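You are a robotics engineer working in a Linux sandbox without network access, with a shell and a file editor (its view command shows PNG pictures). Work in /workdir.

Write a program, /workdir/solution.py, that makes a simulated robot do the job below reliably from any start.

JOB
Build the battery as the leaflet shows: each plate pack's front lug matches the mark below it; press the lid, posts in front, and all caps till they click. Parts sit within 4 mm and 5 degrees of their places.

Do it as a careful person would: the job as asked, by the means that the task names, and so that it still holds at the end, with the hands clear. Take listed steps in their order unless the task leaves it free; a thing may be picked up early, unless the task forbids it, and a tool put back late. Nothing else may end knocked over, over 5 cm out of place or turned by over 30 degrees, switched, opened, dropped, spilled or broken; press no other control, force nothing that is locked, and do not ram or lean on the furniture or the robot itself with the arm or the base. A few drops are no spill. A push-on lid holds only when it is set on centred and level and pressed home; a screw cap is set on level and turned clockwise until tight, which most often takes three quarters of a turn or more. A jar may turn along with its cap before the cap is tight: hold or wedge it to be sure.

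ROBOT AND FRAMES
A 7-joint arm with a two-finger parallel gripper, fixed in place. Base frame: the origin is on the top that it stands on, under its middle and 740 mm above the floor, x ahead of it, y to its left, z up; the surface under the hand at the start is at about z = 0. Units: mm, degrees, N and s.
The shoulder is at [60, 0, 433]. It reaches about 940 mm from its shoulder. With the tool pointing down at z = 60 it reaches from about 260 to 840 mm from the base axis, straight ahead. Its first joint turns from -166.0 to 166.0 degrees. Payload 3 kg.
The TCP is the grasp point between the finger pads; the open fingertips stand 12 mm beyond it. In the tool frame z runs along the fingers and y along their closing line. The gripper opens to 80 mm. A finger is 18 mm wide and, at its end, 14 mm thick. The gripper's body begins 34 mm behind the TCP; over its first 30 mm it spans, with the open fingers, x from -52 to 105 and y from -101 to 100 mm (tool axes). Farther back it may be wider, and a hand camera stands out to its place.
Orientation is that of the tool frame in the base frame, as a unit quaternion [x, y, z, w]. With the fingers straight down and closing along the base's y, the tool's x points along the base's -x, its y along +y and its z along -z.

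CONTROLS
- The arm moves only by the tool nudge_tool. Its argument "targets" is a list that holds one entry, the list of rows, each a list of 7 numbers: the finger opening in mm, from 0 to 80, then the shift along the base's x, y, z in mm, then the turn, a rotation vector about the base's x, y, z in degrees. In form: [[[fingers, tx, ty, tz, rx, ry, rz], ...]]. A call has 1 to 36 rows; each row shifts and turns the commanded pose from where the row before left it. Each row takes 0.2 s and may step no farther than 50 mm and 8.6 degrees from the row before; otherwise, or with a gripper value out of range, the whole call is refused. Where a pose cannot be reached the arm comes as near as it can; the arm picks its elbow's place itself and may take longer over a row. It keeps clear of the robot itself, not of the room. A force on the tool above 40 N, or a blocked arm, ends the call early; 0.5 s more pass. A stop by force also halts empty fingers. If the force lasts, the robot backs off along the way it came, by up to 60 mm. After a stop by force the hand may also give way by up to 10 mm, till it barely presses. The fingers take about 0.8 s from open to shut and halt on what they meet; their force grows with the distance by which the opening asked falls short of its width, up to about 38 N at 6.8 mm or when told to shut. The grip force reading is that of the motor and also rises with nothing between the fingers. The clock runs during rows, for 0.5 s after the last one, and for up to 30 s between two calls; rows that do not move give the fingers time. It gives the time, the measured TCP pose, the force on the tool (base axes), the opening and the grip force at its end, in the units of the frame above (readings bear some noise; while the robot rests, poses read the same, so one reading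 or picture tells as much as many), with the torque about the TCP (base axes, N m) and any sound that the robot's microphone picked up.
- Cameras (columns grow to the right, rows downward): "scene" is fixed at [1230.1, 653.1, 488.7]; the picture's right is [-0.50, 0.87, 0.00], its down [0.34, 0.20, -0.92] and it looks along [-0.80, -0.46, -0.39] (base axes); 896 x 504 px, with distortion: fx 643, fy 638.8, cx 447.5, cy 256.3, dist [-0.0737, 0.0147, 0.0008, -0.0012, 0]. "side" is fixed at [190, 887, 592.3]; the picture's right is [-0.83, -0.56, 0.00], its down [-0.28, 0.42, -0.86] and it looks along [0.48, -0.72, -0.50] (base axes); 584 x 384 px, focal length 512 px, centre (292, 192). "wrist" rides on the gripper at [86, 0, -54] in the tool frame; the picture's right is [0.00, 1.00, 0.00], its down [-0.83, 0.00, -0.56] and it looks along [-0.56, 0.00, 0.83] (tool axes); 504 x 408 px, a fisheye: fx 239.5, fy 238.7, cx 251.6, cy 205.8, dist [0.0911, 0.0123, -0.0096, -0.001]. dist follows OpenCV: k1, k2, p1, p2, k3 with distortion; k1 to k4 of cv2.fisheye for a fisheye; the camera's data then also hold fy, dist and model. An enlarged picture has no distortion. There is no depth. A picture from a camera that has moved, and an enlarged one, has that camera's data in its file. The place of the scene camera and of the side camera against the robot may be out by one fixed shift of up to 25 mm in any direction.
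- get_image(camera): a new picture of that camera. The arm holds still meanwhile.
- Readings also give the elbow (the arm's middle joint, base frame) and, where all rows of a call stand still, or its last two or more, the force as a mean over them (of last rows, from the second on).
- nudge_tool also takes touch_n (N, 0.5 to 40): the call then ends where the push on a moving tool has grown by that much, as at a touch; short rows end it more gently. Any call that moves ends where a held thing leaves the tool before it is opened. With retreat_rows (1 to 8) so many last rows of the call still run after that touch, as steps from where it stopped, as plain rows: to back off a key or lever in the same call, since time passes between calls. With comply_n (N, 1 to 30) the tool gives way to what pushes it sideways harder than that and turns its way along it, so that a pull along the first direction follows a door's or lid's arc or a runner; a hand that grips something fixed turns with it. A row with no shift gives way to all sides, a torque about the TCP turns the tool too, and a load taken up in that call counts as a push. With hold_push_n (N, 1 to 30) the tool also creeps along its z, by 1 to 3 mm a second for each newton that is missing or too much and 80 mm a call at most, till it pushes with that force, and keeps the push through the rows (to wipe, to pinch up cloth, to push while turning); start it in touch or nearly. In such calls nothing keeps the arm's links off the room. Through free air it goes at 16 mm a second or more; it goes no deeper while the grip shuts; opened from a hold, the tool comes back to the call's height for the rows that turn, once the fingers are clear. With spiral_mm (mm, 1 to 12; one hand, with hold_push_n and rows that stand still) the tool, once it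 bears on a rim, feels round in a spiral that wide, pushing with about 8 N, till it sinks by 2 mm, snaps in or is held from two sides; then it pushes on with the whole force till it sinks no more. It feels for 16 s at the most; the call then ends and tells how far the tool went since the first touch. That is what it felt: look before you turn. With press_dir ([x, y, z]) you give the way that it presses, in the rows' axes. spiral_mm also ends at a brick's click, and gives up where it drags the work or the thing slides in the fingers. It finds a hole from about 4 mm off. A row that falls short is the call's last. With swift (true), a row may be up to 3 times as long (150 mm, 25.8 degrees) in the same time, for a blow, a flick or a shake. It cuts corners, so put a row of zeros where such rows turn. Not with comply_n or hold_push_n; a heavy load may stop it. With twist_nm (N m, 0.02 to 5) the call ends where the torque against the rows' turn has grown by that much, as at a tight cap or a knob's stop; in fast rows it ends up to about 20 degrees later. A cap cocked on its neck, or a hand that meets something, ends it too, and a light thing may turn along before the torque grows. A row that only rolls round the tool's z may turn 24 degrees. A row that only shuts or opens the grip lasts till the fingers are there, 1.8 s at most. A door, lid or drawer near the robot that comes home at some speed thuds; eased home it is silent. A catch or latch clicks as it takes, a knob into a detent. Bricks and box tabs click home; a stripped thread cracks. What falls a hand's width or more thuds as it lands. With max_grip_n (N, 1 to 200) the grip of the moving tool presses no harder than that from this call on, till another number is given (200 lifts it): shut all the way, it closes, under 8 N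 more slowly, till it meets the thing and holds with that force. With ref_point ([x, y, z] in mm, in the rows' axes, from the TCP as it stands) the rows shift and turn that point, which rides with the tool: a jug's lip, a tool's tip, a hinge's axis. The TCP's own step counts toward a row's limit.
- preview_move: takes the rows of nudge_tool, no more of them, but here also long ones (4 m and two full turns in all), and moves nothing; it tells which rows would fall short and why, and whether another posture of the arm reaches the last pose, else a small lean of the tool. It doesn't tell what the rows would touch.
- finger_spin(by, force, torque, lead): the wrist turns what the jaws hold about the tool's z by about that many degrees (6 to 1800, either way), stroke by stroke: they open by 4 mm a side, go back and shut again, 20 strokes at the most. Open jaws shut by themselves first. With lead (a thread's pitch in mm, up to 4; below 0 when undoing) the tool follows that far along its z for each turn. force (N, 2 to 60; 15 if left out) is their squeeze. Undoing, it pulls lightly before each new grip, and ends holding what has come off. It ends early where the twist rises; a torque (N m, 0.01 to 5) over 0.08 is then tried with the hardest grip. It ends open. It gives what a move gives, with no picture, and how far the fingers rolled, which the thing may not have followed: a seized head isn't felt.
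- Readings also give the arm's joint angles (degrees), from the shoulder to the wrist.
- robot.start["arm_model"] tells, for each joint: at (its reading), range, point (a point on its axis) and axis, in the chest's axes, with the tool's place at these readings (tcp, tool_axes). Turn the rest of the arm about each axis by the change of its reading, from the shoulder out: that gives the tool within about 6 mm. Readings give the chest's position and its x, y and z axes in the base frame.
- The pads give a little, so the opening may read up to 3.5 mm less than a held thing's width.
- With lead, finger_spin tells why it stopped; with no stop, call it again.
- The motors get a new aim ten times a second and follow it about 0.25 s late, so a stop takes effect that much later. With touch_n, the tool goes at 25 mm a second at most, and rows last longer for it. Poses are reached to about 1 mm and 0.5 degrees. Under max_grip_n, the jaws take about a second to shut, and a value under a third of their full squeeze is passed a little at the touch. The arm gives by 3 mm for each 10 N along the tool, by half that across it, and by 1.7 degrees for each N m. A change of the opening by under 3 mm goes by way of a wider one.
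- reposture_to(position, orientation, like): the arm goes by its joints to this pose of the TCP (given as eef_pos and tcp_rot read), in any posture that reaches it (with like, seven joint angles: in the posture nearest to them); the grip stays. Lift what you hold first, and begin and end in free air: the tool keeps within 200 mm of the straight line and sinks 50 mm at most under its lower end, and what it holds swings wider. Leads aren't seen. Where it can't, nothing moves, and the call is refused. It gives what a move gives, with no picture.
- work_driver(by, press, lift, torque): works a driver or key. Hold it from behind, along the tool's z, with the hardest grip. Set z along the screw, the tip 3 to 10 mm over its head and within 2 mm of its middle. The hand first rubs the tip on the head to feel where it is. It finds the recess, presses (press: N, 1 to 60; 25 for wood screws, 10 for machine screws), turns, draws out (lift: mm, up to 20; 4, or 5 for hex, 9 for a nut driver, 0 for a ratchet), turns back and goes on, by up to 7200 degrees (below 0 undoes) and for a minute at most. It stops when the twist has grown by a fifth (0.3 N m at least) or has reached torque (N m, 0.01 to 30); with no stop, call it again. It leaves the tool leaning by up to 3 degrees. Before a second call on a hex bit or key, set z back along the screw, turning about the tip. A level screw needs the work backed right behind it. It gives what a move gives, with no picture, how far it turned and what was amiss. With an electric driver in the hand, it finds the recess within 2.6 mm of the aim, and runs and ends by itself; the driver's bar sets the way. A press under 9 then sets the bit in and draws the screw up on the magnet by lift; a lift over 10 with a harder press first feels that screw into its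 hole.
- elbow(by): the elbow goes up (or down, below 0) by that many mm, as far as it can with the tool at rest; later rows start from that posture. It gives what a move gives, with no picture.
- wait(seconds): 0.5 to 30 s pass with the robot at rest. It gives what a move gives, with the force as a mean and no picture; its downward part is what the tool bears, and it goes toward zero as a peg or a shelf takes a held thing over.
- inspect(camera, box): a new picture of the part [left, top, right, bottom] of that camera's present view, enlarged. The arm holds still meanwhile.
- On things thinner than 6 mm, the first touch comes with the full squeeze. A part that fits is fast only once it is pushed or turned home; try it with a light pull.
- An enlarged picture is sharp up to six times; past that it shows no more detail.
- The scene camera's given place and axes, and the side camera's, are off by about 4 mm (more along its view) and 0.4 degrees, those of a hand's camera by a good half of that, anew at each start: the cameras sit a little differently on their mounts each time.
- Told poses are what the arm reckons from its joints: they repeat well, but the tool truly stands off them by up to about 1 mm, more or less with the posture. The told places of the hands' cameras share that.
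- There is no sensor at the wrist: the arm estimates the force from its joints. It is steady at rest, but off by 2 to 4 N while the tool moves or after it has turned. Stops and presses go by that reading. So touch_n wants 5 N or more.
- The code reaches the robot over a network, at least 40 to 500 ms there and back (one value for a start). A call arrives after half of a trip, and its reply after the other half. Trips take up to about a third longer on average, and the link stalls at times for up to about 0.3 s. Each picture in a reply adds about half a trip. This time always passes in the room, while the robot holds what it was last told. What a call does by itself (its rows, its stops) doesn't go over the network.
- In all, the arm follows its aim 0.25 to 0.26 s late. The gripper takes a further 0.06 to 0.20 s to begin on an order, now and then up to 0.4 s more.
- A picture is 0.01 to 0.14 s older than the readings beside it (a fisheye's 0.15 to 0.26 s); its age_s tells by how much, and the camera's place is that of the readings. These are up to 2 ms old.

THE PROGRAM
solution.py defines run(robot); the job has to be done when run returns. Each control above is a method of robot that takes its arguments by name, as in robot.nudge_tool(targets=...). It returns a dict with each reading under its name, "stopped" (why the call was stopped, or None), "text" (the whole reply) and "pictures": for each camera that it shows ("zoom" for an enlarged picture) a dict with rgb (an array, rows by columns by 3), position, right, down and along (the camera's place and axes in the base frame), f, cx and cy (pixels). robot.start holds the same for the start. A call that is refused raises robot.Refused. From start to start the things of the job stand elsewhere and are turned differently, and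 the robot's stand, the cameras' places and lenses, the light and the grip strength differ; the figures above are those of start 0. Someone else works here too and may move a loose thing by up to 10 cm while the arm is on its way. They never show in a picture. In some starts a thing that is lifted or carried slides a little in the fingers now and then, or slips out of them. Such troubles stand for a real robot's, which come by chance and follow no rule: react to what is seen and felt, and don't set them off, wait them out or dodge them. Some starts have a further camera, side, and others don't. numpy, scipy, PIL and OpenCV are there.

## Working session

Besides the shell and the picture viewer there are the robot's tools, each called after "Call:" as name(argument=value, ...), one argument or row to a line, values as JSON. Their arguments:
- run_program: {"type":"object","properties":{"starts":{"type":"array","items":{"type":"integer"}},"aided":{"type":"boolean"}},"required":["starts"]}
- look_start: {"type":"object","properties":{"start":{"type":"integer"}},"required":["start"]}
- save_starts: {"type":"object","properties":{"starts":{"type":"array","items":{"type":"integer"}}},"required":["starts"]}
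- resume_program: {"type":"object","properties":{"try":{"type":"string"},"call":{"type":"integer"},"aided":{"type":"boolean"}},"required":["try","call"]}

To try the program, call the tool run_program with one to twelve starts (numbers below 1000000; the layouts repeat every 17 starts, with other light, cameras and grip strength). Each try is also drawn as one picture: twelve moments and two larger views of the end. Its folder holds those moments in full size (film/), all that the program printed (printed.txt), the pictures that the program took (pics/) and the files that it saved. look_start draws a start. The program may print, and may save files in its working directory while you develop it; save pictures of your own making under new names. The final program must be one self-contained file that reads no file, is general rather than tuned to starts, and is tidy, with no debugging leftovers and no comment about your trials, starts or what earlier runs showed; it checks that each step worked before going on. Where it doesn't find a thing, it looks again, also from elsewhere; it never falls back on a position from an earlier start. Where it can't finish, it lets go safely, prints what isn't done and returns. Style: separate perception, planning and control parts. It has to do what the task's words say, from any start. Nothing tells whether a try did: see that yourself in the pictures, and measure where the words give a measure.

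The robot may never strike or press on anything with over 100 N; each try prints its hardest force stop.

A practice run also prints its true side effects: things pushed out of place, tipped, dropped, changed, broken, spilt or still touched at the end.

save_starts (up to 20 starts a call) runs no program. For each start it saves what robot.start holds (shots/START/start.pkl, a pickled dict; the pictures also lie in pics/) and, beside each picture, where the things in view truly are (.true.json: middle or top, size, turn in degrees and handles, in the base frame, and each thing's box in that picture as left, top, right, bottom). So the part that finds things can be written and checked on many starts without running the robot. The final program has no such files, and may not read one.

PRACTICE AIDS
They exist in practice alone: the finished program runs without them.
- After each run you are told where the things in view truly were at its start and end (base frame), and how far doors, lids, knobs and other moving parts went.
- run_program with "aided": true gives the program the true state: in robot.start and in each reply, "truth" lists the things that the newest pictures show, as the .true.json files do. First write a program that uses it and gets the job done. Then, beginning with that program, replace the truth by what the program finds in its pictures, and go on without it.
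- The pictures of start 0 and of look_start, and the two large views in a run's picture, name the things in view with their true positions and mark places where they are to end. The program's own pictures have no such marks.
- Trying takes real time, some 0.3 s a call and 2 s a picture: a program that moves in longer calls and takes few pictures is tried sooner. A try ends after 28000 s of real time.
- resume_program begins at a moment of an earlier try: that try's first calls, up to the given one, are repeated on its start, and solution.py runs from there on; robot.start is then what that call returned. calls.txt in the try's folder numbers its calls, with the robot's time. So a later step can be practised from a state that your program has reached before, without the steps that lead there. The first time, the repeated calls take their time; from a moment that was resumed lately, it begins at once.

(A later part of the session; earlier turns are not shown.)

```bash
cd /workdir; cat src/d_ctl.py src/e_job.py
```

```text
# =============================================================================================
# Control
# =============================================================================================

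class Arm:
    """Moves the tool and keeps the newest readings."""

    def __init__(self, robot):
        self.robot = robot
        self.clicks = 0
        self._read(robot.start)
        self.aim = self.pose          # the commanded pose
        self.opening = 80             # the commanded opening

    def _read(self, reply):
        self.pose = make_pose(Rotation.from_quat(reply["tcp_rot"]).as_matrix(), reply["eef_pos"])
        self.force = np.array(reply.get("mean force", reply["ft_force"]), float)
        self.gap = reply["finger_gap"]
        self.joints = reply["joint angles"]
        self.clicks += any(sound in str(reply.get("heard", "")) for sound in ("snap", "click"))

    def _rows(self, waypoints, stride, twist=8.0):
        """Rows through the waypoints, in whole tenths as the robot takes them."""
        rows, last = [], self.aim
        for waypoint in waypoints:
            step = difference(last, waypoint)
            for left in range(int(np.ceil(max(length(step[:3]) / stride, length(step[3:]) / twist))), 0, -1):
                rows.append((difference(last, waypoint) / left).round(1))
                last = advanced(last, rows[-1])
        return rows

    def _targets(self, rows):
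        return [[[float(self.opening), *map(float, row)] for row in rows]]

    def _send(self, rows, **guards):
        """Runs rows; tells whether they ran to their end."""
        for first in range(0, len(rows), 36):
            batch = rows[first:first + 36]
            reply = self.robot.nudge_tool(targets=self._targets(batch), **guards)
            self._read(reply)
            if reply["stopped"]:
                if "row's line" in reply["stopped"]:
                    way = unit(batch[-1][:3])
                    self.aim = shift(*way * (way @ difference(self.aim, self.pose)[:3])) @ self.aim
                if "row's line" not in reply["stopped"] or length(difference(self.aim, self.pose)) > 5:
                    self.aim = self.pose
                return False
            for row in batch:
                self.aim = advanced(self.aim, row)
        return True

    def can_follow(self, legs):
        """Asks the robot whether it can go along some lists of waypoints."""
        skip = sum(map(len, legs)) // 22 + 1
        rows = self._rows([waypoint for leg in legs for waypoint in leg[::-skip][::-1]], 400, 90)
        return len(rows) <= 36 and "short" not in self.robot.preview_move(targets=self._targets(rows))["text"]

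    def follow(self, waypoints, stride=42):
        """Goes through free air."""
        if not self._send(self._rows(waypoints, stride) + [np.zeros(6)]):
            raise Setback("the arm was stopped on its way")
        if length(difference(self.pose, self.aim)) > 6:
            self.aim = self.pose
            raise Setback("the arm fell short")

    def reposture(self, joints):
        """Takes the posture nearest to some joint angles, with the tool where it is."""
        reply = self.robot.reposture_to(position=self.aim[:3, 3].tolist(), like=[*map(float, joints)],
                                        orientation=Rotation.from_matrix(self.aim[:3, :3]).as_quat().tolist())
        self._read(reply)
        if reply["stopped"]:
            self.aim = self.pose

    def approach(self, goal, way=UP, point=(0, 0, 0), tolerance=0.6):
        """Comes in to a pose from a direction, trimming the aim until a point of the tool is in line."""
        trim = np.zeros(3)
        for attempt in range(4):
            self.follow([shift(*trim + back * way) @ goal for back in (8, 3, 0)], stride=15)
            miss = transform(goal, point) - transform(self.pose, point)
            miss -= way * (miss @ way)
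            if length(miss) < tolerance + 0.1 * attempt:
                break
            trim += 0.7 * miss

    def feel(self, way, force=8.0, stride=3.0):
        """Moves slowly by a vector; tells whether it touched something before the end."""
        return not self._send(self._rows([shift(*way) @ self.aim], stride), touch_n=force)

    def push(self, depth):
        """Lowers the aim, whatever is in the way, and waits for a steady force."""
        return self._send([np.r_[-depth * UP, 0, 0, 0].round(1)] + [np.zeros(6)] * 2)

    def grip(self, opening):
        self.opening = opening
        self._send([np.zeros(6)])

    def holds(self, width):
        return self.opening == 0 and abs(self.gap + 0.5 - width) < 3


# =============================================================================================
# The job
# =============================================================================================

PARTS_LIST = {PACK: 6, LID: 1, VENT_CAP: 6, POST_CAP: 1}
SPARE_MOVES = 14        # for each step of the leaflet, over one for each part


class Job:
    def __init__(self, robot):
        self.arm = Arm(robot)
        self.eyes = Eyes(robot, self.arm)
        self.reach = Reach(robot.start)
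        self.scene = self.planner = self.marks = None
        self.load = self.grasp = None       # the part in the hand, in the tool frame, and how it was taken

    # ---- Moving ----

    def route(self, goal):
        arm = self.arm
        route = self.planner.route(arm.aim, goal, arm.gap, self.load.boxes if self.load else ())
        if route is None:
            raise Setback("there is no free way for the hand")
        return route

    def raise_elbow(self):
        """Brings the elbow back over the arm when it has wandered to one side."""
        arm = self.arm
        if abs(arm.joints[2]) > 14 and np.isfinite(self.reach.postures(arm.aim[None])[0][0]):
            arm.reposture(self.reach.easy_joints(arm.aim, arm.joints))

    def go(self, goal):
        over, down = self.route(goal)
        if len(down) > 1:
            self.arm.follow(over)
            self.raise_elbow()
            self.arm.follow(down, stride=32)
        else:
            self.arm.follow(over + down)
            self.raise_elbow()

    def stand_to_look(self, tool):
        self.go(tool)
        if self.arm.opening != 80:
            self.arm.grip(80)

    # ---- Looking ----

    def find_case(self):
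        arm, eyes, reach = self.arm, self.eyes, self.reach

        def fly(goal, floor):
            arm.follow(sum(reach.route(arm.aim, goal, floor, finger_boxes(80)), []))

        def station(target, yaw, height, setback):
            return shift(*reach.ring(transform(shift(*target) @ turn(z=yaw), (86 - setback, 0, 0)), height, 740)) @ tool_turn(yaw)

        guesses = [guess for view in eyes.fixed() + [eyes.wide()] for guess in spot_case(view)]
        for _, guess in sorted(guesses, key=lambda entry: -entry[0])[:2]:
            above = station(guess[:3, 3], bearing(reach.outward(guess[:3, 3])), SURVEY_HEIGHT, 110)
            fly(make_pose(arm.aim[:3, :3], above[:3, 3] + 30 * UP), SURVEY_HEIGHT + 18)
            fly(above, 0)
            likeness, case = max(spot_case(eyes.wide()), key=lambda entry: entry[0], default=(0, None))
            if likeness < 0.75:
                continue
            stations = [station(case[:3, 3], bearing(case[:, 0]) + yaw, height, setback)
                        for yaw, height, setback in ((90, 195, 135), (-90, 195, 135), (0, 225, 86), (180, 225, 86))]
            stations = stations[:2] + [min(stations[2:], key=lambda tool: abs(reach.polar(tool)[3]))]
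            views = [eyes.close(CASE_BODY.at(case).grown(10).points(40))]
            for tool in sorted(stations, key=lambda tool: reach.polar(tool)[3]):
                fly(tool, 0)
                views.append(eyes.close(slab(88, 56, -25, 0).at(case).points(40)))
            case, mount, support = calibrate(views, case)
            if support < 0.6:
                continue
            eyes.mount = eyes.mount @ mount
            for view in views:
                view.pose = view.pose @ mount
            for case in (case, case @ turn(z=180)):
                self.marks = read_marks(views, case)
                if self.marks:
                    self.scene = Scene(case)
                    self.planner = Planner(reach, self.scene, eyes.camera_in_tool)
                    return
        raise Setback("the case was not found")

    def survey(self):
        """Looks over the bench, from more and more places, until all loose parts are accounted for."""
        scene, views = self.scene, []
        for stations in self.planner.search_rounds(self.arm.pose[:3, 3]):
            for tool in stations:
                self.stand_to_look(tool)
                views.append(self.eyes.wide())
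            in_place, others = spot_parts(views, scene.case, scene.built + scene.loose)
            for part in scene.loose:
                part.known &= part in in_place
            scene.loose += others
            if not scene.supplied:
                scene.note_supply()
            self.study()
            kinds = [part.kind for part in scene.loose + scene.built]
            if all(kinds.count(kind) >= count for kind, count in PARTS_LIST.items()):
                return

    def close_views(self, targets, region, count, but=None):
        views = []
        for tool in self.planner.viewpoints(targets, count, but):
            self.stand_to_look(tool)
            views.append(self.eyes.close(region, self.scene.screens(but)))
        return views

    def study(self):
        """Finds out from close by how the doubtful parts lie, and forgets those that are not there."""
        scene = self.scene
        for part in [part for part in scene.loose if not part.known]:
            targets = transform(part.pose, [point for _, point in part.kind.landmarks])
            radius = length(corners_of(part.boxes) - part.landmark).max()
            region = part.landmark + (radius + 10) * unit(slab(1, 1, -1, 1).points(0.9))
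            part.pose, support = fit_fallen(self.close_views(targets, region, 3, part), part)
            is_double = any(other.known and length(other.landmark - part.landmark) < 10 for other in scene.loose + scene.built)
            part.known = support > 0.5 and not is_double
            if not part.known:
                scene.loose.remove(part)

    def inspect(self, seats):
        """Looks at the parts in these seats; any that is not there counts as loose again."""
        scene = self.scene
        parts = [part for part in scene.built if any(part.is_at(seat, 5, 10) for seat in seats)]
        region = corners_of([box.grown(8) for part in parts for box in part.boxes])
        views = self.close_views(np.array([part.landmark + 16 * UP for part in parts]), region, 2)
        for part in parts:
            for view in views:
                view.screens[4:] = scene.screens(part)
            pose, support = fit_resting(views, part)
            if support < 0.3 or not part.is_at(pose, 3.5, 5):
                scene.built.remove(part)
                scene.loose.append(Part(part.kind, part.pose, known=False))

    # ---- Handling ----

    def peek_pose(self, kind, held, target, is_seat):
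        """The tool pose in which a held part is looked at before it goes down."""
        back, aside, over = kind.peek if is_seat else (0, 0, 25)
        tool = target @ inverse(held)
        return shift(*(over + kind.entry * is_seat) * UP - back * unit(tool[:3, 0] * (1, 1, 0))
                     + aside * self.scene.case[:3, 1]) @ tool

    def choose(self, part, seats):
        """The best move for a part that the scene and the robot's own preview allow, or None."""
        for transfer in self.planner.transfers(part, seats):
            grasp = transfer.grasp
            take, load = transfer.source @ grasp.take, Part(part.kind, inverse(grasp.hold))
            lifted = shift(z=HOVER) @ take
            peek = self.peek_pose(part.kind, load.pose, transfer.target, transfer.rest is None)
            there = self.planner.route(self.arm.aim, shift(*HOVER * way_out(take)) @ take, grasp.width + STROKE)
            onward = there and self.planner.route(lifted, peek, grasp.width, load.boxes, part)
            if onward and self.arm.can_follow([*there, [take], [lifted], *onward, [transfer.target @ grasp.hold]]):
                return transfer
        return None

    def shove(self, part):
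        """Pushes a part that cannot be grasped toward the open bench; tells whether there was a way to."""
        arm = self.arm
        for tool, way in self.planner.shoves(part):
            route = self.planner.route(arm.aim, shift(z=HOVER) @ tool, 0)
            if route and arm.can_follow([*route, [tool], [shift(*way) @ tool]]):
                self.planner.tried.append(tool)
                arm.follow(route[0])
                self.raise_elbow()
                arm.grip(1)
                arm.follow(route[1], stride=32)
                part.known = False
                if arm.feel(-HOVER * UP):
                    arm.follow([shift(z=2) @ arm.aim])
                arm.feel(way, 15, stride=4)
                self.release()
                return True
        return False

    def move_one(self, kind, seats):
        """Brings one part to a seat, or a step nearer to it."""
        for part in self.scene.choices(kind, seats[0]):
            transfer = self.choose(part, seats)
            if transfer:
                self.pick(part, transfer)
                if transfer.rest is None:
                    return self.insert(transfer.target)
                return self.set_down(transfer.target, transfer.rest)
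            if not self.scene.is_in_holder(part) and self.shove(part):
                return self.survey()
        raise Deadlock(f"no {kind.name} is in sight and within reach")

    def pick(self, part, transfer):
        arm, kind, grasp = self.arm, part.kind, transfer.grasp
        part.pose = transfer.source
        take, views = part.pose @ grasp.take, []
        way = way_out(take)
        outline = np.vstack([corners for corners, _ in kind.shape.outlines])
        for is_near in (False, True):
            over, down = self.planner.route(arm.aim, shift(*HOVER * way) @ take, grasp.width + STROKE) or self.route(take)
            if is_near:
                arm.opening = grasp.width + STROKE
                arm.follow(down, stride=32)
            else:
                arm.follow(over)
                self.raise_elbow()
            region = Box(outline.min(0), outline.max(0), part.pose).grown(8).points(40)
            views.append(self.eyes.close(region, self.scene.screens(part)))
            pose, support = fit_resting(views, part)
            if support < 0.5:
                part.known = False
                raise Setback(f"the {kind.name} is not where it was")
            part.pose, take = pose, pose @ grasp.take
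        arm.approach(shift(*16 * way) @ take, way, tolerance=0.8)
        self.planner.tried.append(take)
        part.known = False
        if arm.feel(way * (way @ (take - arm.pose)[:3, 3]), 10):
            if way @ (arm.pose - take)[:3, 3] > 2.5:
                raise Setback("the fingers met something")
            arm.follow([shift(*way) @ arm.aim])
        arm.grip(0)
        if not arm.holds(grasp.width):
            raise Setback(f"the fingers missed the {kind.name}")
        held = inverse(arm.pose) @ take @ inverse(grasp.hold)
        self.load, self.grasp = Part(kind, shift(y=-transform(held, grasp.point)[1]) @ held), grasp
        if arm.feel(HOVER * UP, 18, stride=5) and arm.holds(grasp.width):
            self.release()
            raise Setback(f"the {kind.name} is caught")
        self.planner.tried.pop()
        self.scene.loose.remove(part)

    def check_hold(self):
        if not self.arm.holds(self.grasp.width):
            raise Setback(f"the {self.load.kind.name} slipped out")

    def look_at_load(self, also):
        """Measures how the part sits in the fingers, in a picture that also takes in some points."""
        arm, load = self.arm, self.load
        self.check_hold()
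        view = self.eyes.close(np.vstack([load.kind.bounds.grown(8).at(arm.pose @ load.pose).points(40), also]))
        load.pose, _ = fit_held(view, arm.pose, load, transform(inverse(self.grasp.hold), self.grasp.point))
        return view

    def lower(self, target, entry):
        """Lowers the held part until it touches; gives how far over the target it has stopped."""
        arm, held = self.arm, self.load.pose
        tool = target @ inverse(held)
        if clearances(tool[None], HAND_BOXES, self.scene.obstacles())[0] <= 0:
            raise Setback(f"the {self.load.kind.name} has turned too far in the fingers")
        arm.follow([shift(z=arm.aim[2, 3] - tool[2, 3]) @ tool], stride=15)
        arm.approach(shift(z=entry + 4) @ tool, point=held[:3, 3])
        free_force = arm.force[2]
        arm.feel(-(entry + 7) * UP)
        self.check_hold()
        return (arm.pose @ held)[2, 3] - target[2, 3], free_force

    def release(self):
        arm = self.arm
        self.load = None
        if arm.opening == 0:
            arm.push(arm.aim[2, 3] - arm.pose[2, 3])
            arm.grip(min(arm.gap + STROKE, 80))
        arm.feel(25 * way_out(arm.pose), 20, stride=5)

    def insert(self, target):
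        arm, kind, scene = self.arm, self.load.kind, self.scene
        lids = [part for part in scene.built if part.kind is LID]
        shape, pose = (LID.shape, lids[0].pose) if lids else (CASE_SHAPE, scene.case)
        self.go(self.peek_pose(kind, self.load.pose, target, True))
        for _ in range(3):
            view = self.look_at_load(slab(42, 48, kind.entry, kind.entry).at(target).points())
            view.screens += [part.kind.bounds.grown(1).at(part.pose) for part in scene.built if part.kind.is_round]
            view.screens.append(kind.bounds.grown(1).at(arm.pose @ self.load.pose))
            clicks = arm.clicks
            short, free_force = self.lower(fit_fixture(view, shape, pose)[0] @ target, kind.entry)
            if short < 4:
                for _ in range(10):
                    if not kind.clicks or arm.clicks > clicks or arm.force[2] - free_force > 28:
                        break
                    arm.push(2)
                if not kind.clicks or arm.clicks > clicks:
                    scene.built.append(Part(kind, target))
                    self.release()
                    return
            peek = self.peek_pose(kind, self.load.pose, target, True)
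            arm.follow([shift(z=peek[2, 3] - arm.pose[2, 3]) @ arm.pose, peek], stride=10)
        raise Setback(f"the {kind.name} does not go in")

    def set_down(self, target, rest):
        kind = self.load.kind
        self.go(self.peek_pose(kind, self.load.pose, target, False))
        self.look_at_load(target[:3, 3])
        if self.lower(target, 2)[0] > 5:
            raise Setback(f"something is under the {kind.name}")
        self.scene.loose.append(Part(kind, rest, known=False))
        self.release()

    def let_go(self):
        """Puts what is in the hand down on the bench, or failing that where it is, and frees the fingers."""
        arm = self.arm
        if self.load and arm.holds(self.grasp.width):
            for target in self.planner.set_downs(self.load.kind, self.load.pose, self.grasp.width):
                try:
                    self.check_hold()
                    return self.set_down(target, target)
                except Setback:
                    continue
            if arm.holds(self.grasp.width):
                arm.feel(-arm.pose[2, 3] * UP)
        return self.release()

    # ---- The leaflet's steps ----

    def fill(self, kind, seats):
        """Brings a part into each of the seats, whatever is dropped or moved meanwhile."""
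        scene, is_stale, setbacks = self.scene, not self.scene.supplied, []
        for _ in range(len(seats) + SPARE_MOVES):
            try:
                if is_stale:
                    self.survey()
                    is_stale = False
                self.study()
                scene.note_seated(kind, seats)
                if scene.empty(seats):
                    self.move_one(kind, scene.empty(seats))
                if not scene.empty(seats):
                    self.inspect(seats)
                if not scene.empty(seats):
                    return
            except Setback as setback:
                print("setback:", setback)
                is_stale = True
                setbacks.append(setback)
                self.let_go()
                if sum(isinstance(setback, Deadlock) for setback in setbacks) == 3:
                    raise
        raise Setback(f"the {kind.name} could not be fitted in many tries")

    def steps(self):
        """The leaflet's steps as (name, kind of part, seats in the order in which they are best filled)."""
        case, lid = self.scene.case, self.scene.case @ shift(z=-LID_DEPTH)
        places = sorted(zip(CELLS, self.marks), key=lambda cell: length(self.reach.outward(transform(case, (cell[0], 0, 0)))))
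        for colour, way in (("red", 0), ("blue", 180)):
            yield PACK, [case @ shift(x, 0, -PACK_DEPTH) @ turn(z=way) for x, mark in places if mark == colour]
        yield LID, [lid]
        yield VENT_CAP, [lid @ shift(x, 0, VENT_FOOT) for x, _ in places]
        yield POST_CAP, [lid @ shift(*PLUS_POST)]

    def missing(self):
        built = [part.kind for part in self.scene.built] if self.scene else []
        return [f"{count - built.count(kind)} x {kind.name}" for kind, count in PARTS_LIST.items() if built.count(kind) < count]


def run(robot):
    job = Job(robot)
    try:
        job.find_case()
        for kind, seats in job.steps():
            job.fill(kind, seats)
    except Setback as setback:
        print(f"Not done, because {setback}.  Still to fit: {', '.join(job.missing())}.")
```

```bash
cd /workdir; cat src/b_see.py
```

```text
# =============================================================================================
# Perception
# =============================================================================================

TINT_LEVELS = {"red": 0.19, "blue": 0.10, "yellow": 0.14, "green": 0.13}


def tint(rgb, colour):
    """How strongly pixels show a colour, largely regardless of how brightly they are lit."""
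    r, g, b = np.moveaxis(rgb, -1, 0)
    total = r + g + b + 25
    if colour == "dark":
        return -np.log(total) / 3
    if colour == "yellow":
        return (np.minimum(r, g) - b) / total
    own, *others = {"red": (r, g, b), "green": (g, r, b), "blue": (b, r, g)}[colour]
    return (own - np.maximum(*others)) / total


class View:
    """A picture with the model of the camera that took it."""

    def __init__(self, picture, mount=np.eye(4), gains=None, screens=()):
        image = np.asarray(picture["rgb"], np.float32)
        self.image = image * (neutral_gains(image) if gains is None else gains)
        self.size = np.array(image.shape[1::-1])
        axes = np.column_stack([picture["right"], picture["down"], picture["along"]])
        self.pose = make_pose(Rotation.from_matrix(axes).as_matrix(), picture["position"]) @ mount
        self.focal = np.array([picture["f"], picture.get("fy", picture["f"])])
        self.centre = np.array([picture["cx"], picture["cy"]])
        self.lens = picture.get("model")
        self.distortion = np.array(picture.get("dist", ()), float)
        self.screens = list(screens)

    @property
    def eye(self):
        return self.pose[:3, 3]

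    def project(self, points):
        local = transform(inverse(self.pose), points)
        flat = local[:, :2] / np.maximum(local[:, 2:], 1.0)
        if self.lens == "fisheye":
            flat = cv2.fisheye.distortPoints(flat[None], np.eye(3), self.distortion)[0]
        elif self.distortion.size:
            flat = cv2.projectPoints(local, np.zeros(3), np.zeros(3), np.eye(3), self.distortion)[0][:, 0]
        return flat * self.focal + self.centre

    def rays(self, pixels):
        flat = ((np.asarray(pixels, float) - self.centre) / self.focal)[None]
        if self.lens == "fisheye":
            flat = cv2.fisheye.undistortPoints(flat, np.eye(3), self.distortion)
        elif self.distortion.size:
            flat = cv2.undistortPoints(flat, np.eye(3), self.distortion)
        return unit(np.c_[flat.reshape(-1, 2), np.ones(len(pixels))]) @ self.pose[:3, :3].T

    def shows(self, pixels):
        return ((pixels > 1) & (pixels < self.size - 2)).all(-1)

    def colours(self, pixels):
        """Colours at a rows x columns x 2 array of pixel places."""
        return cv2.remap(self.image, pixels.astype(np.float32), None, cv2.INTER_LINEAR,
                         borderMode=cv2.BORDER_REPLICATE)

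    def mask(self, colour):
        mask = (tint(cv2.GaussianBlur(self.image, (0, 0), 0.7), colour) > TINT_LEVELS[colour]).astype(np.uint8)
        if colour == "yellow":      # red beside green blurs into a thin yellow seam
            mask = cv2.morphologyEx(mask, cv2.MORPH_OPEN, cv2.getStructuringElement(cv2.MORPH_ELLIPSE, (5, 5)))
        return mask

    def patches(self, colour, least_area):
        """Convex hulls of the connected regions of one colour."""
        contours = cv2.findContours(self.mask(colour), cv2.RETR_EXTERNAL, cv2.CHAIN_APPROX_SIMPLE)[0]
        hulls = [cv2.convexHull(contour)[:, 0].astype(np.float32) for contour in contours]
        return [hull for hull in hulls if cv2.contourArea(hull) >= least_area]

    def silhouette(self, points):
        return cv2.convexHull(self.project(points).astype(np.float32))[:, 0]


def neutral_gains(image):
    """Channel gains that take the colour cast out of a picture."""
    pixels = image[::4, ::4].reshape(-1, 3).astype(np.float32)
    plain = pixels[(pixels.min(1) > 0.55 * pixels.max(1)) & (pixels.max(1) > 40) & (pixels.max(1) < 250)]
    if len(plain) < 100:
        return np.ones(3, np.float32)
    return 1 / np.median(plain / plain.mean(1, keepdims=True), axis=0)


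def centroid(hull):
    moments = cv2.moments(hull)
    return np.array([moments["m10"], moments["m01"]]) / moments["m00"]


def overlap(first, second):
    common = cv2.intersectConvexConvex(first, second)[0]
    return common / max(cv2.contourArea(first) + cv2.contourArea(second) - common, 1.0)


# ---- Fitting a shape to the edges in pictures ------------------------------------------------

def edge_probes(view, shape, pose):
    """Points on the shape's visible edges: (points in its frame, outward picture normals, sort)."""
    hulls, edges = [], []
    for corners, colour in shape.outlines:
        pixels = view.project(transform(pose, corners)).astype(np.float32)
        order = cv2.convexHull(pixels, returnPoints=False)[:, 0]
        edges.append((corners[order], corners[np.roll(order, -1)], colour))
        hulls.append((pixels[order], colour))
    edges += [(np.array([start], float), np.array([end], float), sort) for start, end, sort in shape.lines]
    screens = view.screens + [solid.at(pose) for solid in shape.solids]
    for starts, ends, sort in edges:
        spans = view.project(transform(pose, ends)) - view.project(transform(pose, starts))
        counts = np.clip(length(spans) / 8, 1, 24).astype(int)
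        owner = np.repeat(np.arange(len(counts)), counts)
        along = np.concatenate([(np.arange(count) + 0.5) / count for count in counts])[:, None]
        points = starts[owner] * (1 - along) + ends[owner] * along
        placed = transform(pose, points)
        pixels = view.project(placed)
        visible = view.shows(pixels)
        for screen in screens:
            visible &= ~screen.hides(view.eye, placed)
        for hull, colour in hulls:
            if colour == sort != "dark":
                visible &= [cv2.pointPolygonTest(hull, pixel, True) < 1 for pixel in pixels.tolist()]
        if visible.any():
            yield points[visible], (unit(spans)[owner, ::-1] * (1, -1))[visible], sort


def find_edges(view, pixels, normals, sort, reach):
    """Searches along each normal; gives the distance to the edge and whether there is one."""
    steps = np.arange(-reach - 2, reach + 2.1, 0.5)
    track = pixels[:, None] + normals[:, None] * steps[:, None]
    sideways = (normals[:, ::-1] * (1, -1))[:, None]
    widths = (-3, -1.5, 0, 1.5, 3) if sort.endswith(("ridge", "step")) else (-1, 0, 1)
    colours = np.mean([view.colours(track + width * sideways) for width in widths], axis=0)
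    if sort.endswith("ridge"):
        strength = gaussian_filter1d(tint(colours, "dark"), 2.6, axis=1, order=2) / 0.0008
        if sort == "green ridge":
            strength *= tint(colours, "green") > TINT_LEVELS["green"] / 2
    elif sort == "step":
        strength = length(gaussian_filter1d(np.log(colours + 30), 2, axis=1, order=1)) / 0.02
    else:
        strength = -gaussian_filter1d(tint(colours, sort), 2, axis=1, order=1) / 0.008
    strength = strength * (1 - 0.5 * (steps / steps[-1]) ** 2)
    best = strength[:, 4:-4].argmax(1) + 4
    rows = np.arange(len(best))
    if sort.endswith("ridge"):
        sharp = -gaussian_filter1d(colours.sum(2), 2.6, axis=1, order=2)
    else:
        contrast = colours[rows, best + 3] - colours[rows, best - 3]
        if sort in TINT_LEVELS:
            contrast -= 0.8 * contrast.mean(1, keepdims=True)
        sharp = (gaussian_filter1d(colours, 1.6, axis=1, order=1) * contrast[:, None]).sum(2)
    peak = np.where(abs(np.arange(len(steps)) - best[:, None]) <= 3, sharp, -np.inf).argmax(1)
    before, at, after = (sharp[rows, peak + side] for side in (-1, 0, 1))
    fraction = np.clip(0.5 * (before - after) / np.minimum(before - 2 * at + after, -1e-6), -0.5, 0.5)
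    return steps[peak] + 0.5 * fraction, strength[rows, best] > 1


def fit_edges(views, shape, place, spread, reaches=(24, 12, 6, 3), start=None):
    """Finds the numbers x for which place(x, view) lays the shape on its edges in all views.

    spread tells how far each number is expected to be from zero.  Gives x and the share of the
    visible edges that were found in their places.
    """
    spread = np.asarray(spread, float)
    x = np.zeros(len(spread)) if start is None else np.array(start, float)
    free = np.flatnonzero(spread)
    for reach in reaches:
        matches, expected = [], 0
        for view in views:
            found = []
            for points, normals, sort in edge_probes(view, shape, place(x, view)):
                pixels = view.project(transform(place(x, view), points))
                distances, seen = find_edges(view, pixels, normals, sort, reach)
                found.append(np.c_[points, normals, pixels + normals * distances[:, None]][seen])
                expected += len(points)
            if sum(map(len, found)):
                matches.append((view, *np.split(np.vstack(found), [3, 5], axis=1)))
        if sum(len(match[1]) for match in matches) < 8:
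            return x, 0.0

        def misses(x):
            return np.concatenate([((view.project(transform(place(x, view), points)) - edges) * normals).sum(1)
                                   for view, points, normals, edges in matches])

        for _ in range(4):
            miss = misses(x)
            slopes = np.column_stack([(misses(x + 0.01 * np.eye(len(x))[i]) - miss) / 0.01 for i in free])
            weights = 80 * len(matches) / len(miss) / (1 + (miss / max(0.7, reach / 5)) ** 2)
            stiffness = slopes.T @ (slopes * weights[:, None]) + np.diag(spread[free] ** -2)
            x[free] -= np.linalg.solve(stiffness, slopes.T @ (weights * miss) + x[free] / spread[free] ** 2)
    pixels_per_mm = np.concatenate([view.focal[0] / length(transform(place(x, view), points) - view.eye)
                                    for view, points, _, _ in matches])
    return x, np.sum(abs(misses(x)) < np.maximum(1.5, 0.6 * pixels_per_mm)) / expected


def refine(views, shape, pose, frame, spread, **options):
    """Fits a pose that may give along and about the axes of frame; gives it with its support."""
    step, support = fit_edges(views, shape, lambda x, view: displaced(pose, frame, x), spread, **options)
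    return displaced(pose, frame, step), support


# ---- The case --------------------------------------------------------------------------------

def spot_case(view):
    """Rough poses of the green things shaped like the case, as (likeness, pose)."""
    corners = CASE_BODY.points(50)

    def pose_of(x):
        return shift(x[0], x[1], RIM_HEIGHT) @ turn(z=x[2])

    found = []
    for hull in view.patches("green", 250):
        def unlikeness(x):
            return 1 - overlap(view.silhouette(transform(pose_of(x), corners)), hull)

        ray = view.rays([centroid(hull)])[0]
        middle = view.eye + ray * (0.65 * RIM_HEIGHT - view.eye[2]) / min(ray[2], -1e-3)
        if length(middle) < 1000:
            guess = min(((*middle[:2], yaw) for yaw in range(0, 180, 10)), key=unlikeness)
            best = minimize(unlikeness, guess, method="Nelder-Mead",
                            options={"initial_simplex": guess + 10 * np.eye(4, 3, -1), "xatol": 0.2, "fatol": 1e-3})
            found.append((1 - best.fun, pose_of(best.x)))
    return [(likeness, pose) for likeness, pose in found if likeness > 0.45]


def calibrate(views, case):
    """Fits the case and the hand camera's seat on its mount together: (case, mount, support)."""
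    def place(x, view):
        mount = displaced(np.eye(4), np.eye(4), x[6:])
        return view.pose @ inverse(mount) @ inverse(view.pose) @ displaced(case, case, x[:6])

    x, support = fit_edges(views, CASE_SHAPE, place, (8, 8, 0, 0, 0, 4, 2.5, 2.5, 2.5, 0.3, 0.3, 0.3),
                           reaches=(24, 16, 8, 4, 2))
    return displaced(case, case, x[:6]), displaced(np.eye(4), np.eye(4), x[6:]), support


def read_marks(views, case):
    """The colour of the mark under each cell on the case's -y wall, or None if they are not there."""
    patch = np.array([(x, CASE_BODY.low[1], z - MARK_DEPTH) for x, z in product(np.linspace(-5, 5, 7), repeat=2)])
    for view in views:
        if transform(inverse(case), view.eye)[1] < 2 * CASE_BODY.low[1]:
            colours = view.colours(np.array([view.project(transform(case, patch + (x, 0, 0))) for x in CELLS]))
            red, blue = ((tint(colours, colour) > TINT_LEVELS[colour] / 2).mean(1) for colour in ("red", "blue"))
            if abs(red - blue).min() > 0.25:
                return ["red" if more else "blue" for more in red > blue]
    return None


# ---- Loose parts -----------------------------------------------------------------------------

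def locate_spots(views, colour):
    """Triangulates the small patches of one colour; gives (position, diameter) for each."""
    owners, eyes, rays, widths = [], [], [], []
    for index, view in enumerate(views):
        for hull in view.patches(colour, 5):
            ray, right, below = view.rays(centroid(hull) + np.eye(3, 2, -1))
            area = (cv2.contourArea(hull) + cv2.arcLength(hull, True) / 2) * length(np.cross(right - ray, below - ray))
            owners.append(index)
            eyes.append(view.eye)
            rays.append(ray)
            widths.append(2 * np.sqrt(area / np.pi))
    owners, eyes, rays, widths = map(np.array, (owners, eyes, rays, widths))

    def meeting(members):
        across = np.eye(3) - rays[members, :, None] * rays[members, None, :]
        return np.linalg.lstsq(across.sum(0), np.einsum("nij,nj->i", across, eyes[members]), rcond=None)[0]

    candidates = []
    for pair in map(list, combinations(range(len(owners)), 2)):
        point = meeting(pair)
        misses, diameters = length(np.cross(point - eyes, rays)), length(point - eyes) * widths
        agree = (misses < 3.0) & (diameters > 8) & (diameters < 34)
        if owners[pair[0]] != owners[pair[1]] and agree[pair].all() and -6 < point[2] < 165:
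            candidates.append((misses[agree].mean() / 2 - len(set(owners[agree])), np.flatnonzero(agree)))
    spots, used = [], set()
    for _, members in sorted(candidates, key=lambda candidate: candidate[0]):
        members = [member for member in members if member not in used]
        if len(set(owners[members])) >= 2:
            used.update(members)
            point = meeting(members)
            spots.append((point, np.median(length(point - eyes[members]) * widths[members])))
    return spots


def spot_parts(views, case, expected):
    """Tells parts by their coloured patches: (expected ones that are in their places, rough poses of others)."""
    marks = Box((-80, -49, -40), (80, -38, 0)).at(case)
    spots = {colour: {index: (point, size) for index, (point, size) in enumerate(locate_spots(views, colour))
                      if marks.distance(point) > 0 and work_area(case).distance(point) < 0}
             for colour in ("red", "blue", "yellow")}
    in_place = []
    for part in expected:
        misses = {(colour, index): length(point - transform(part.pose, landmark))
                  for colour, landmark in part.kind.landmarks for index, (point, _) in spots[colour].items()}
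        if len({colour for (colour, _), miss in misses.items() if miss < 7}) == len(part.kind.landmarks):
            in_place.append(part)
            for (colour, index), miss in misses.items():
                if miss < 13:
                    del spots[colour][index]
    reds, blues, yellows = spots.values()

    def pairs(distance):
        fits = sorted((abs(length(red - blue) - distance), i, j)
                      for (i, (red, _)), (j, (blue, _)) in product(reds.items(), blues.items()))
        for error, i, j in fits:
            if error < 6 and i in reds and j in blues:
                yield frame_along(reds.pop(i)[0], blues.pop(j)[0])

    others = [(PACK, frame @ turn(z=-90) @ shift(z=-LUG_HEIGHT)) for frame in pairs(2 * LUG_OFFSET)]
    others += [(LID, frame @ shift(0, *-PLUS_POST[1:])) for frame in pairs(length(PLUS_POST - MINUS_POST))]
    others += [(POST_CAP, shift(*point - 10 * UP)) for point, size in reds.values() if size > 14]
    others += [(VENT_CAP, shift(*point - 18 * UP)) for point, size in yellows.values() if size > 11]
    return in_place, [Part(kind, pose, known=False) for kind, pose in others]


def frame_along(start, end):
    """The frame midway between two points, with x from one to the other and y level."""
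    x = unit(end - start)
    y = unit(np.cross(UP, x))
    return make_pose(np.column_stack([x, y, np.cross(x, y)]), (start + end) / 2)


def work_area(case):
    """The bench beside and in front of the case; the leaflet with its pictures stands behind it."""
    return Box((-600, -500, -110), (600, 165, 80)).at(case)


def fit_resting(views, part):
    """The exact pose of a part whose tilt is known, and its support in the newest view."""
    shape, frame = part.kind.shape, shift(*part.landmark)
    shape = Shape(shape.outlines, [], shape.solids)
    pose, _ = refine(views, shape, part.pose, frame, (6, 6, 3, 0, 0, 6), reaches=(40, 20, 10, 5, 3))
    return pose, refine(views[-1:], shape, pose, frame, (0.1, 0.1, 0, 0, 0, 0), reaches=(3,))[1]


def fit_fallen(views, part):
    """The pose of a part that may lie any way round its landmarks, and its support."""
    kind, frame = part.kind, shift(*part.landmark)
    if kind.is_round:
        ways = [turn(z=yaw) @ turn(y=slope) for slope, count in ((0, 1), (45, 6), (90, 12), (135, 6), (180, 1))
                for yaw in np.arange(count) * 360 / count]
    else:
        red, blue = transform(part.pose, [point for _, point in kind.landmarks])
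        ways = [turn(*angle * unit(blue - red)) @ part.pose for angle in range(0, 360, 10)]
    guesses = [pose for pose in map(part.turned, ways) if transform(pose, corners_of(kind.solids))[:, 2].min() > -14]
    fits = [refine(views, kind.shape, pose, frame, (4, 4, 4, 10, 10, 10), reaches=(20, 10, 5, 3)) for pose in guesses]
    pose, support = max(fits, key=lambda fit: fit[1], default=(part.pose, 0.0))
    if kind.is_round:
        pose = Part(kind, pose).turned(turn(z=bearing(pose[:, 2])) @ turn(y=tilt(pose)))
    return pose, support


def fit_held(view, tool, load, pads):
    """The pose in the tool frame of a part that may have slid about the middle of the pads, and its support."""
    kind, frame = load.kind, tool @ shift(*pads)
    spread = (1.5, 0.5, 2, 0.3, 3, 0.3) if kind.is_round else (3, 0.5, 3, 0.4, 8, 0.4)
    best = load.pose, 0.0
    for pivot, slide in sorted(product((0, -7, 7, -15, 15, -24, 24), (0, 3, 6, -3)), key=length):
        guess = shift(z=-slide) @ displaced(tool @ load.pose, frame, (0, 0, 0, 0, pivot, 0))
        pose, support = refine([view], kind.shape, guess, frame, spread, reaches=(12, 6, 3) if kind.is_round else (32, 16, 8, 3))
        if support > best[1] + 0.05:
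            best = inverse(tool) @ pose, support
        if best[1] > 0.85:
            break
    return best


def fit_fixture(view, shape, pose):
    """The small level shift that lays a thing of known pose on its edges in this picture."""
    fitted, support = refine([view], shape, pose, pose, (1, 1, 0, 0, 0, 0.3), reaches=(8, 4, 2))
    return fitted @ inverse(pose) if support > 0.4 else np.eye(4), support


class Eyes:
    """Takes the pictures, and keeps what is known about the hand camera."""

    def __init__(self, robot, arm):
        self.robot, self.arm = robot, arm
        self.wide_view = View(robot.start["pictures"]["wrist"])
        self.camera_in_tool = inverse(arm.pose) @ self.wide_view.pose
        self.mount = np.eye(4)
        self.gains = None

    def _hand_view(self, picture, screens=()):
        fingers = [box.grown(1.0).at(self.arm.pose) for box in finger_boxes(self.arm.gap)]
        return View(picture, self.mount, self.gains, [*fingers, *screens])

    def fixed(self):
        return [View(self.robot.get_image(camera=name)["pictures"][name])
                for name in self.robot.start["pictures"] if name in ("scene", "side")]

    def wide(self):
        picture = self.robot.get_image(camera="wrist")["pictures"]["wrist"]
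        self.gains = neutral_gains(picture["rgb"])
        return self._hand_view(picture)

    def close(self, points, screens=()):
        """An enlarged hand camera picture that takes in the points; screens are boxes that may hide them."""
        self.wide_view.pose = self.arm.pose @ self.camera_in_tool @ self.mount
        pixels = self.wide_view.project(points)
        low = np.clip(pixels.min(0), 0, self.wide_view.size - 60)
        high = np.clip(pixels.max(0), low + 60, self.wide_view.size)
        box = [int(round(value)) for value in (*low, *high)]
        screens = [screen for screen in screens if screen.grown(15).hides(self.wide_view.eye, points).any()]
        return self._hand_view(self.robot.inspect(camera="wrist", box=box)["pictures"]["zoom"], screens)
```

```bash
cd /workdir; cat src/z_dbg.py src/x2.py mk.sh sum.sh dev/lg.py dev/ed.py
```

```text
# ---- practice wrapper (not part of the final program) ----
import pickle as _pk, time as _tm, traceback as _tb
np.set_printoptions(precision=2, suppress=True, linewidth=200)
_S = {"truth": [], "n": 0, "log": [], "tcp": None}
_NAMES = {"plate pack": "plate pack", "lid": "battery lid", "vent cap": "vent cap", "plus post cap": "plus post cap"}
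def _near(name, p):
    L = [t for t in _S["truth"] if t["name"] == _NAMES.get(name, name)]
    return min(L, key=lambda t: length(np.array(t["centre"]) - p)) if L else None
def _cmp(kind, pose):
    m = Part(kind, pose).middle; t = _near(kind.name, m)
    s = f"{kind.name} mid {m.round(1)} yaw {bearing(pose[:, 0]):.1f} tilt {tilt(pose):.1f}"
    return s + (f" | ERR {(m - t['centre']).round(1)} true yaw {t['yaw']} tilt {t['tilt']}" if t else "")
class _Robot:
    def __init__(s, r): s.r = r; s.start = r.start; s.Refused = r.Refused; _S["truth"] = r.start.get("truth", [])
    def __getattr__(s, name):
        def f(**k):
            _S["n"] += 1
            r = getattr(s.r, name)(**k)
            if r.get("truth"): _S["truth"] = r["truth"]
            if "eef_pos" in r:
                ex = {a: b for a, b in r.items() if a not in ("stopped", "text", "time", "eef_pos", "tcp_rot", "ft_force", "moment", "finger_gap", "grasp_force", "joint angles", "elbow", "chest position", "chest axes", "pictures", "truth", "mean force", "stops so far") and not a.startswith(("joints allow", "stopped in"))}
                st = (r["stopped"] or "").replace("the force on the tool changed by as much as was asked; the commanded pose now lies on the row's line, as far along as the tool got", "TOUCH")
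                h = ""
                if r["grasp_force"] > 3 and r["finger_gap"] > 3 and _S["truth"]:
                    T = make_pose(Rotation.from_quat(r["tcp_rot"]).as_matrix(), r["eef_pos"])
                    L = _S.get("job") and _S["job"].load
                    t = L and _near(L.kind.name, transform(T, L.middle))
                    if t: h = f"held {transform(inverse(T), t['centre']).round(1)} tilt {t['tilt']}"
                print(f"  #{_S['n']} t{r['time']} {name[:5]} n{len(k.get('targets', [[]])[0])} {r['eef_pos']} F{r['ft_force']} g{r['finger_gap']}/{r['grasp_force']} q{[int(j) for j in r['joint angles']]} e{[int(j) for j in r['elbow']]} {h} {st} {ex or ''}")
            elif name == "preview_move" and "short" in r["text"]: print(f"  #{_S['n']} preview", r["text"][:150])
            return r
        return f
def _wrap(name, show):
    g = globals()[name]
    def f(*a, **k):
        t0 = _tm.time(); keep = _pk.dumps(_flat(a)); r = g(*a, **k)
        print(f"{name}[{len(_S['log'])}] @{_S['n']} ({_tm.time() - t0:.1f}s)", show(a, r)); _S["log"].append((name, keep, _S["truth"], _S["n"]))
        return r
    globals()[name] = f
def _flat(a):
    if isinstance(a, (list, tuple)): return [_flat(b) for b in a]
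    if isinstance(a, View):
        d = dict(a.__dict__); d["image"] = None; d["screens"] = _flat(a.screens); return {"View": d}
    if isinstance(a, Box): return {"Box": (a.low, a.high, a.pose)}
    if isinstance(a, Shape): return {"Shape": "case" if a is CASE_SHAPE else "lid"}
    if isinstance(a, Kind): return {"Kind": a.name}
    if isinstance(a, Part): return {"Part": (a.kind.name, a.pose)}
    return a
_vi = View.__init__
def _vinit(s, picture, mount=np.eye(4), gains=None, screens=()):
    _vi(s, picture, mount, gains, screens); s.n = _S["n"]; s.gains = neutral_gains(picture["rgb"]) if gains is None else gains
View.__init__ = _vinit
_wrap("spot_case", lambda a, r: [(round(l, 2), p[:2, 3].round(), round(bearing(p[:, 0]))) for l, p in r])
_wrap("calibrate", lambda a, r: f"case {r[0][:3, 3]} yaw {bearing(r[0][:, 0]):.2f} mount {difference(np.eye(4), r[1])} support {r[2]:.2f}")
_wrap("read_marks", lambda a, r: r)
_wrap("spot_parts", lambda a, r: f"{len(a[0])} views, {len(r[0])} of {len(a[2])} in place, {len(r[1])} others" + "".join("\n      " + _cmp(p.kind, p.pose) for p in r[1]))
_wrap("fit_fallen", lambda a, r: f"support {r[1]:.2f} " + _cmp(a[1].kind, r[0]))
_wrap("fit_resting", lambda a, r: f"views {len(a[0])} support {r[1]:.2f} " + _cmp(a[1].kind, r[0]))
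_wrap("fit_held", lambda a, r: f"support {r[1]:.2f} slide {difference(np.eye(4), r[0] @ inverse(a[2].pose))} " + _cmp(a[2].kind, a[1] @ r[0]))
_wrap("fit_fixture", lambda a, r: f"support {r[1]:.2f} moved {difference(a[2], r[0] @ a[2])[[0, 1, 5]]}")
_ji, _jc, _jn = Job.__init__, Job.choose, Job.insert
def _jinit(s, r): _ji(s, r); _S["job"] = s
def _jchoose(s, p, seats):
    t0 = _tm.process_time(); sc = s.scene; kind = p.kind
    _S["log"].append(("choose", _pk.dumps(_flat([sc.loose.index(p), list(seats), sc.case, sc.fixtures, sc.supplied, sc.loose, sc.built, s.arm.aim, s.planner.tried])), _S["truth"], _S["n"]))
    i = len(_S['log']) - 1; t = _jc(s, p, seats)
    h = f"[{i}] ({_tm.process_time() - t0:.0f}s) {kind.name} at {(transform(inverse(sc.case), p.middle) + 96 * UP).round()} tilt {tilt(p.pose):.0f} to {bearing((inverse(sc.case) @ p.pose)[:, 2]):.0f}"
    if t:
        g = t.grasp; print(f"CHOSE{h} w{g.width} p{g.point} cost {g.cost:.0f} take {s.reach.polar(t.source @ g.take).round()[1:]} {'seat' if t.rest is None else 'REST %.0f' % tilt(t.rest)} {s.reach.polar(t.target @ g.hold).round()[1:]}")
    else: print(f"NOPLAN{h}")
    return t
_js = Job.shove
def _jshove(s, p):
    t0 = _tm.process_time(); r = _js(s, p); print(f"SHOVE {r} ({_tm.process_time() - t0:.0f}s)"); return r
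Job.shove = _jshove
def _jinsert(s, t):
    k = s.load.kind; _jn(s, t); print("DONE", k.name)
Job.__init__, Job.choose, Job.insert = _jinit, _jchoose, _jinsert
_sd = Arm._send
def _send(s, rows, **k):
    r = _sd(s, rows, **k); e = difference(s.aim, s.pose)
    if length(e[:2]) > 1.5 or length(e[3:]) > 0.8: print("   aimerr", e.round(1))
    return r
Arm._send = _send
for _n, _f in globals().get("_EXTRA", {}).items(): _wrap(_n, _f)
_run = run
def run(robot):
    t0 = _tm.time()
    try: _run(_Robot(robot))
    except Exception: print("CRASH", _tb.format_exc())
    _pk.dump(_S["log"], open("log.pkl", "wb")); print("real", round(_tm.time() - t0), "cpu", round(_tm.process_time())); print(" " * 3000)

# fault injection for practice: let go at a random row of a carry
import random as _rd
_P = {"plate pack": 0.3, "lid": 0.5, "vent cap": 0.5, "plus post cap": 0.7}
_ji2 = Job.insert
def _jins2(s, target):
    k = s.load.kind; arm = s.arm
    if "rng" not in _S: _S["rng"] = _rd.Random(int(abs(s.scene.case[:3, 3]).sum() * 1000)); _S["drops"] = 0
    if _S["rng"].random() < _P[k.name] and _S.get("last") != len(s.scene.built):
        _S["last"] = len(s.scene.built)
        rows = arm._rows(sum(s.route(s.peek_pose(k, s.load.pose, target, True)), []), 42) + [np.zeros(6)]
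        n = min(_S["rng"].randrange(len(rows)), 33); T = arm._targets(rows[:n + 2])
        for r in T[0][n:]: r[0] = min(80, s.grasp.width + 14)
        arm._read(arm.robot.nudge_tool(targets=T)); arm.aim = arm.pose; arm.opening = arm.gap
        print("DROP", k.name, "at", (transform(inverse(s.scene.case), transform(arm.pose, s.load.middle)) + 96 * UP).round())
        raise Setback("dropped")
    _ji2(s, target)
Job.insert = _jins2
#!/bin/bash
cd /workdir/src; cat a_base.py b_see.py c_plan.py d_ctl.py e_job.py > ../dev/sol.py
if [ "$1" = final ]; then cp ../dev/sol.py ../solution.py; else cat ../dev/sol.py z_dbg.py $1 > ../solution.py; fi
python3 -m py_compile ../solution.py
#!/bin/bash
for d in $(ls -dv /workdir/runs/$1_start${2:-*}); do f=$d/printed.txt; echo "== $(basename $d) $(grep -c '^DONE' $f) done; $(grep -c aimerr $f) aimerr; $(grep -c ' repos ' $f) repos; $(grep ^real $f)"; grep -E "setback|Not done|CRASH|Error|limit|blocked|fit_fallen|REST|DROP|NOPLAN|SHOVE|left the|preview|CHOSE.*tilt [1-9]${X:+|$X}" $f | sed -E 's/ q\[[^]]*\] e\[[^]]*\]//; s/ nudge//; s/  +/ /g; s/the commanded pose.*//' | uniq | cut -c1-${W:-190} | head -${H:-30}; done
import sys,pickle,glob; sys.path.insert(0,'/workdir/dev')
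from sol import *
import sol
from PIL import Image
np.set_printoptions(precision=2,suppress=True,linewidth=200)
KINDS={k.name:k for k in (PACK,LID,VENT_CAP,POST_CAP)}
def rdir(run): return f'/workdir/runs/{run[0]:03d}_start{run[1]}'
def unflat(a,d):
    if isinstance(a,list): return [unflat(b,d) for b in a]
    if isinstance(a,dict):
        if 'View' in a:
            v=View.__new__(View); v.__dict__.update(a['View']); v.screens=unflat(v.screens,d)
            k=sum(1 for l in open(d+'/calls.txt') if int(l.split()[0])<=v.n and l.split()[-1] in ('get_image','inspect')); fs=[f for f in sorted(glob.glob(f'{d}/pics/*.png'),key=lambda f:int(f.split('/')[-1].split('_')[0])) if '/000_' not in f][k-1:]
            v.file=fs[0]; v.image=np.asarray(Image.open(fs[0]).convert('RGB'),np.float32)*v.gains; return v
        if 'Box' in a: return Box(*a['Box'])
        if 'Shape' in a: return CASE_SHAPE if a['Shape']=='case' else LID.shape
        if 'Kind' in a: return KINDS[a['Kind']]
        if 'Part' in a: return Part(KINDS[a['Part'][0]],a['Part'][1])
    return a
_C={}
def log(run):
    d=rdir(run)
    if d not in _C: _C[d]=pickle.load(open(glob.glob(d+'/**/log.pkl',recursive=True)[0],'rb'))
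    return _C[d]
def entry(run,i):
    name,a,truth,n=log(run)[i]; return name,unflat(pickle.loads(a),rdir(run)),truth
def draw(view,items,scale=1.5,reach=4):
    im=np.clip(view.image,0,255).astype(np.uint8); im=cv2.resize(im,None,fx=scale,fy=scale,interpolation=cv2.INTER_CUBIC)
    for shape,pose in items:
        for pts,nor,sort in edge_probes(view,shape,pose):
            px=view.project(transform(pose,pts)); d,s=find_edges(view,px,nor,sort,reach)
            for p,dd,ss in zip(px,d,s):
                c=(0,255,0) if ss and abs(dd)<1.5 else (255,160,0) if ss else (255,0,255)
                cv2.circle(im,tuple(((p+.5)*scale*16-8).astype(int)),22,c,-1,cv2.LINE_AA,4)
    return im
def save(ims,name,cols=None):
    cols=cols or len(ims); h=max(i.shape[0] for i in ims); w=max(i.shape[1] for i in ims)
    out=np.zeros((h*((len(ims)+cols-1)//cols),w*cols,3),np.uint8)
    for k,i in enumerate(ims): out[k//cols*h:k//cols*h+i.shape[0],k%cols*w:k%cols*w+i.shape[1]]=i
    Image.fromarray(out).save('/workdir/pics/'+name)
START=pickle.load(open('/workdir/shots/0/start.pkl','rb')); REACH=Reach(START)
CAM=inverse(make_pose(Rotation.from_quat(START['tcp_rot']).as_matrix(),START['eef_pos']))@View(START['pictures']['wrist']).pose
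def scene_of(run,i):
    n,(kind,seats,case,fx,sup,loose,built,aim,tried),t=entry(run,i)
    sc=Scene(case); sc.fixtures,sc.supplied,sc.loose,sc.built=fx,sup,loose,built
    pl=Planner(REACH,sc,CAM); pl.tried=tried
    return loose[kind],seats,sc,pl,aim
def show(t):
    g=t.grasp
    return f"w{g.width} p{g.point} cost {g.cost:.0f} take {REACH.polar(t.source @ g.take).round()} {'seat' if t.rest is None else 'REST %.0f' % tilt(t.rest)} {REACH.polar(t.target @ g.hold).round()}"
def why(pl,part,n=12):
    obs=pl.scene.obstacles(part); G=grasps_of(part.kind); rows=[]
    for spin in part.kind.spins:
      for g in G:
        T=part.pose@spin@g.take
        if T[2,2]<-.35 and abs(T[2,1])<.5:
            f=clearances(T[None],finger_boxes(g.width,STROKE),obs)[0]
            if f>0.4: rows.append((g.width,g.point,round(g.cost),REACH.polar(T).round(),round(f,1),round(clearances(T[None],HAND_BOXES,obs)[0],1),REACH.postures(T[None])[0][0].round()))
    print(len(rows))
    for r in sorted(rows,key=lambda r:-r[5])[:n]: print(*r)
def sub(f,a,b,n=1):
    f='/workdir/src/'+f; s=open(f).read(); assert s.count(a)>=1,(f,a); open(f,'w').write(s.replace(a,b,n))
def between(f,a,b,new):
    """replace from the start of a up to (not including) b"""
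    f='/workdir/src/'+f; s=open(f).read(); i=s.index(a); j=s.index(b,i+1) if b else len(s); open(f,'w').write(s[:i]+new+s[j:])
```

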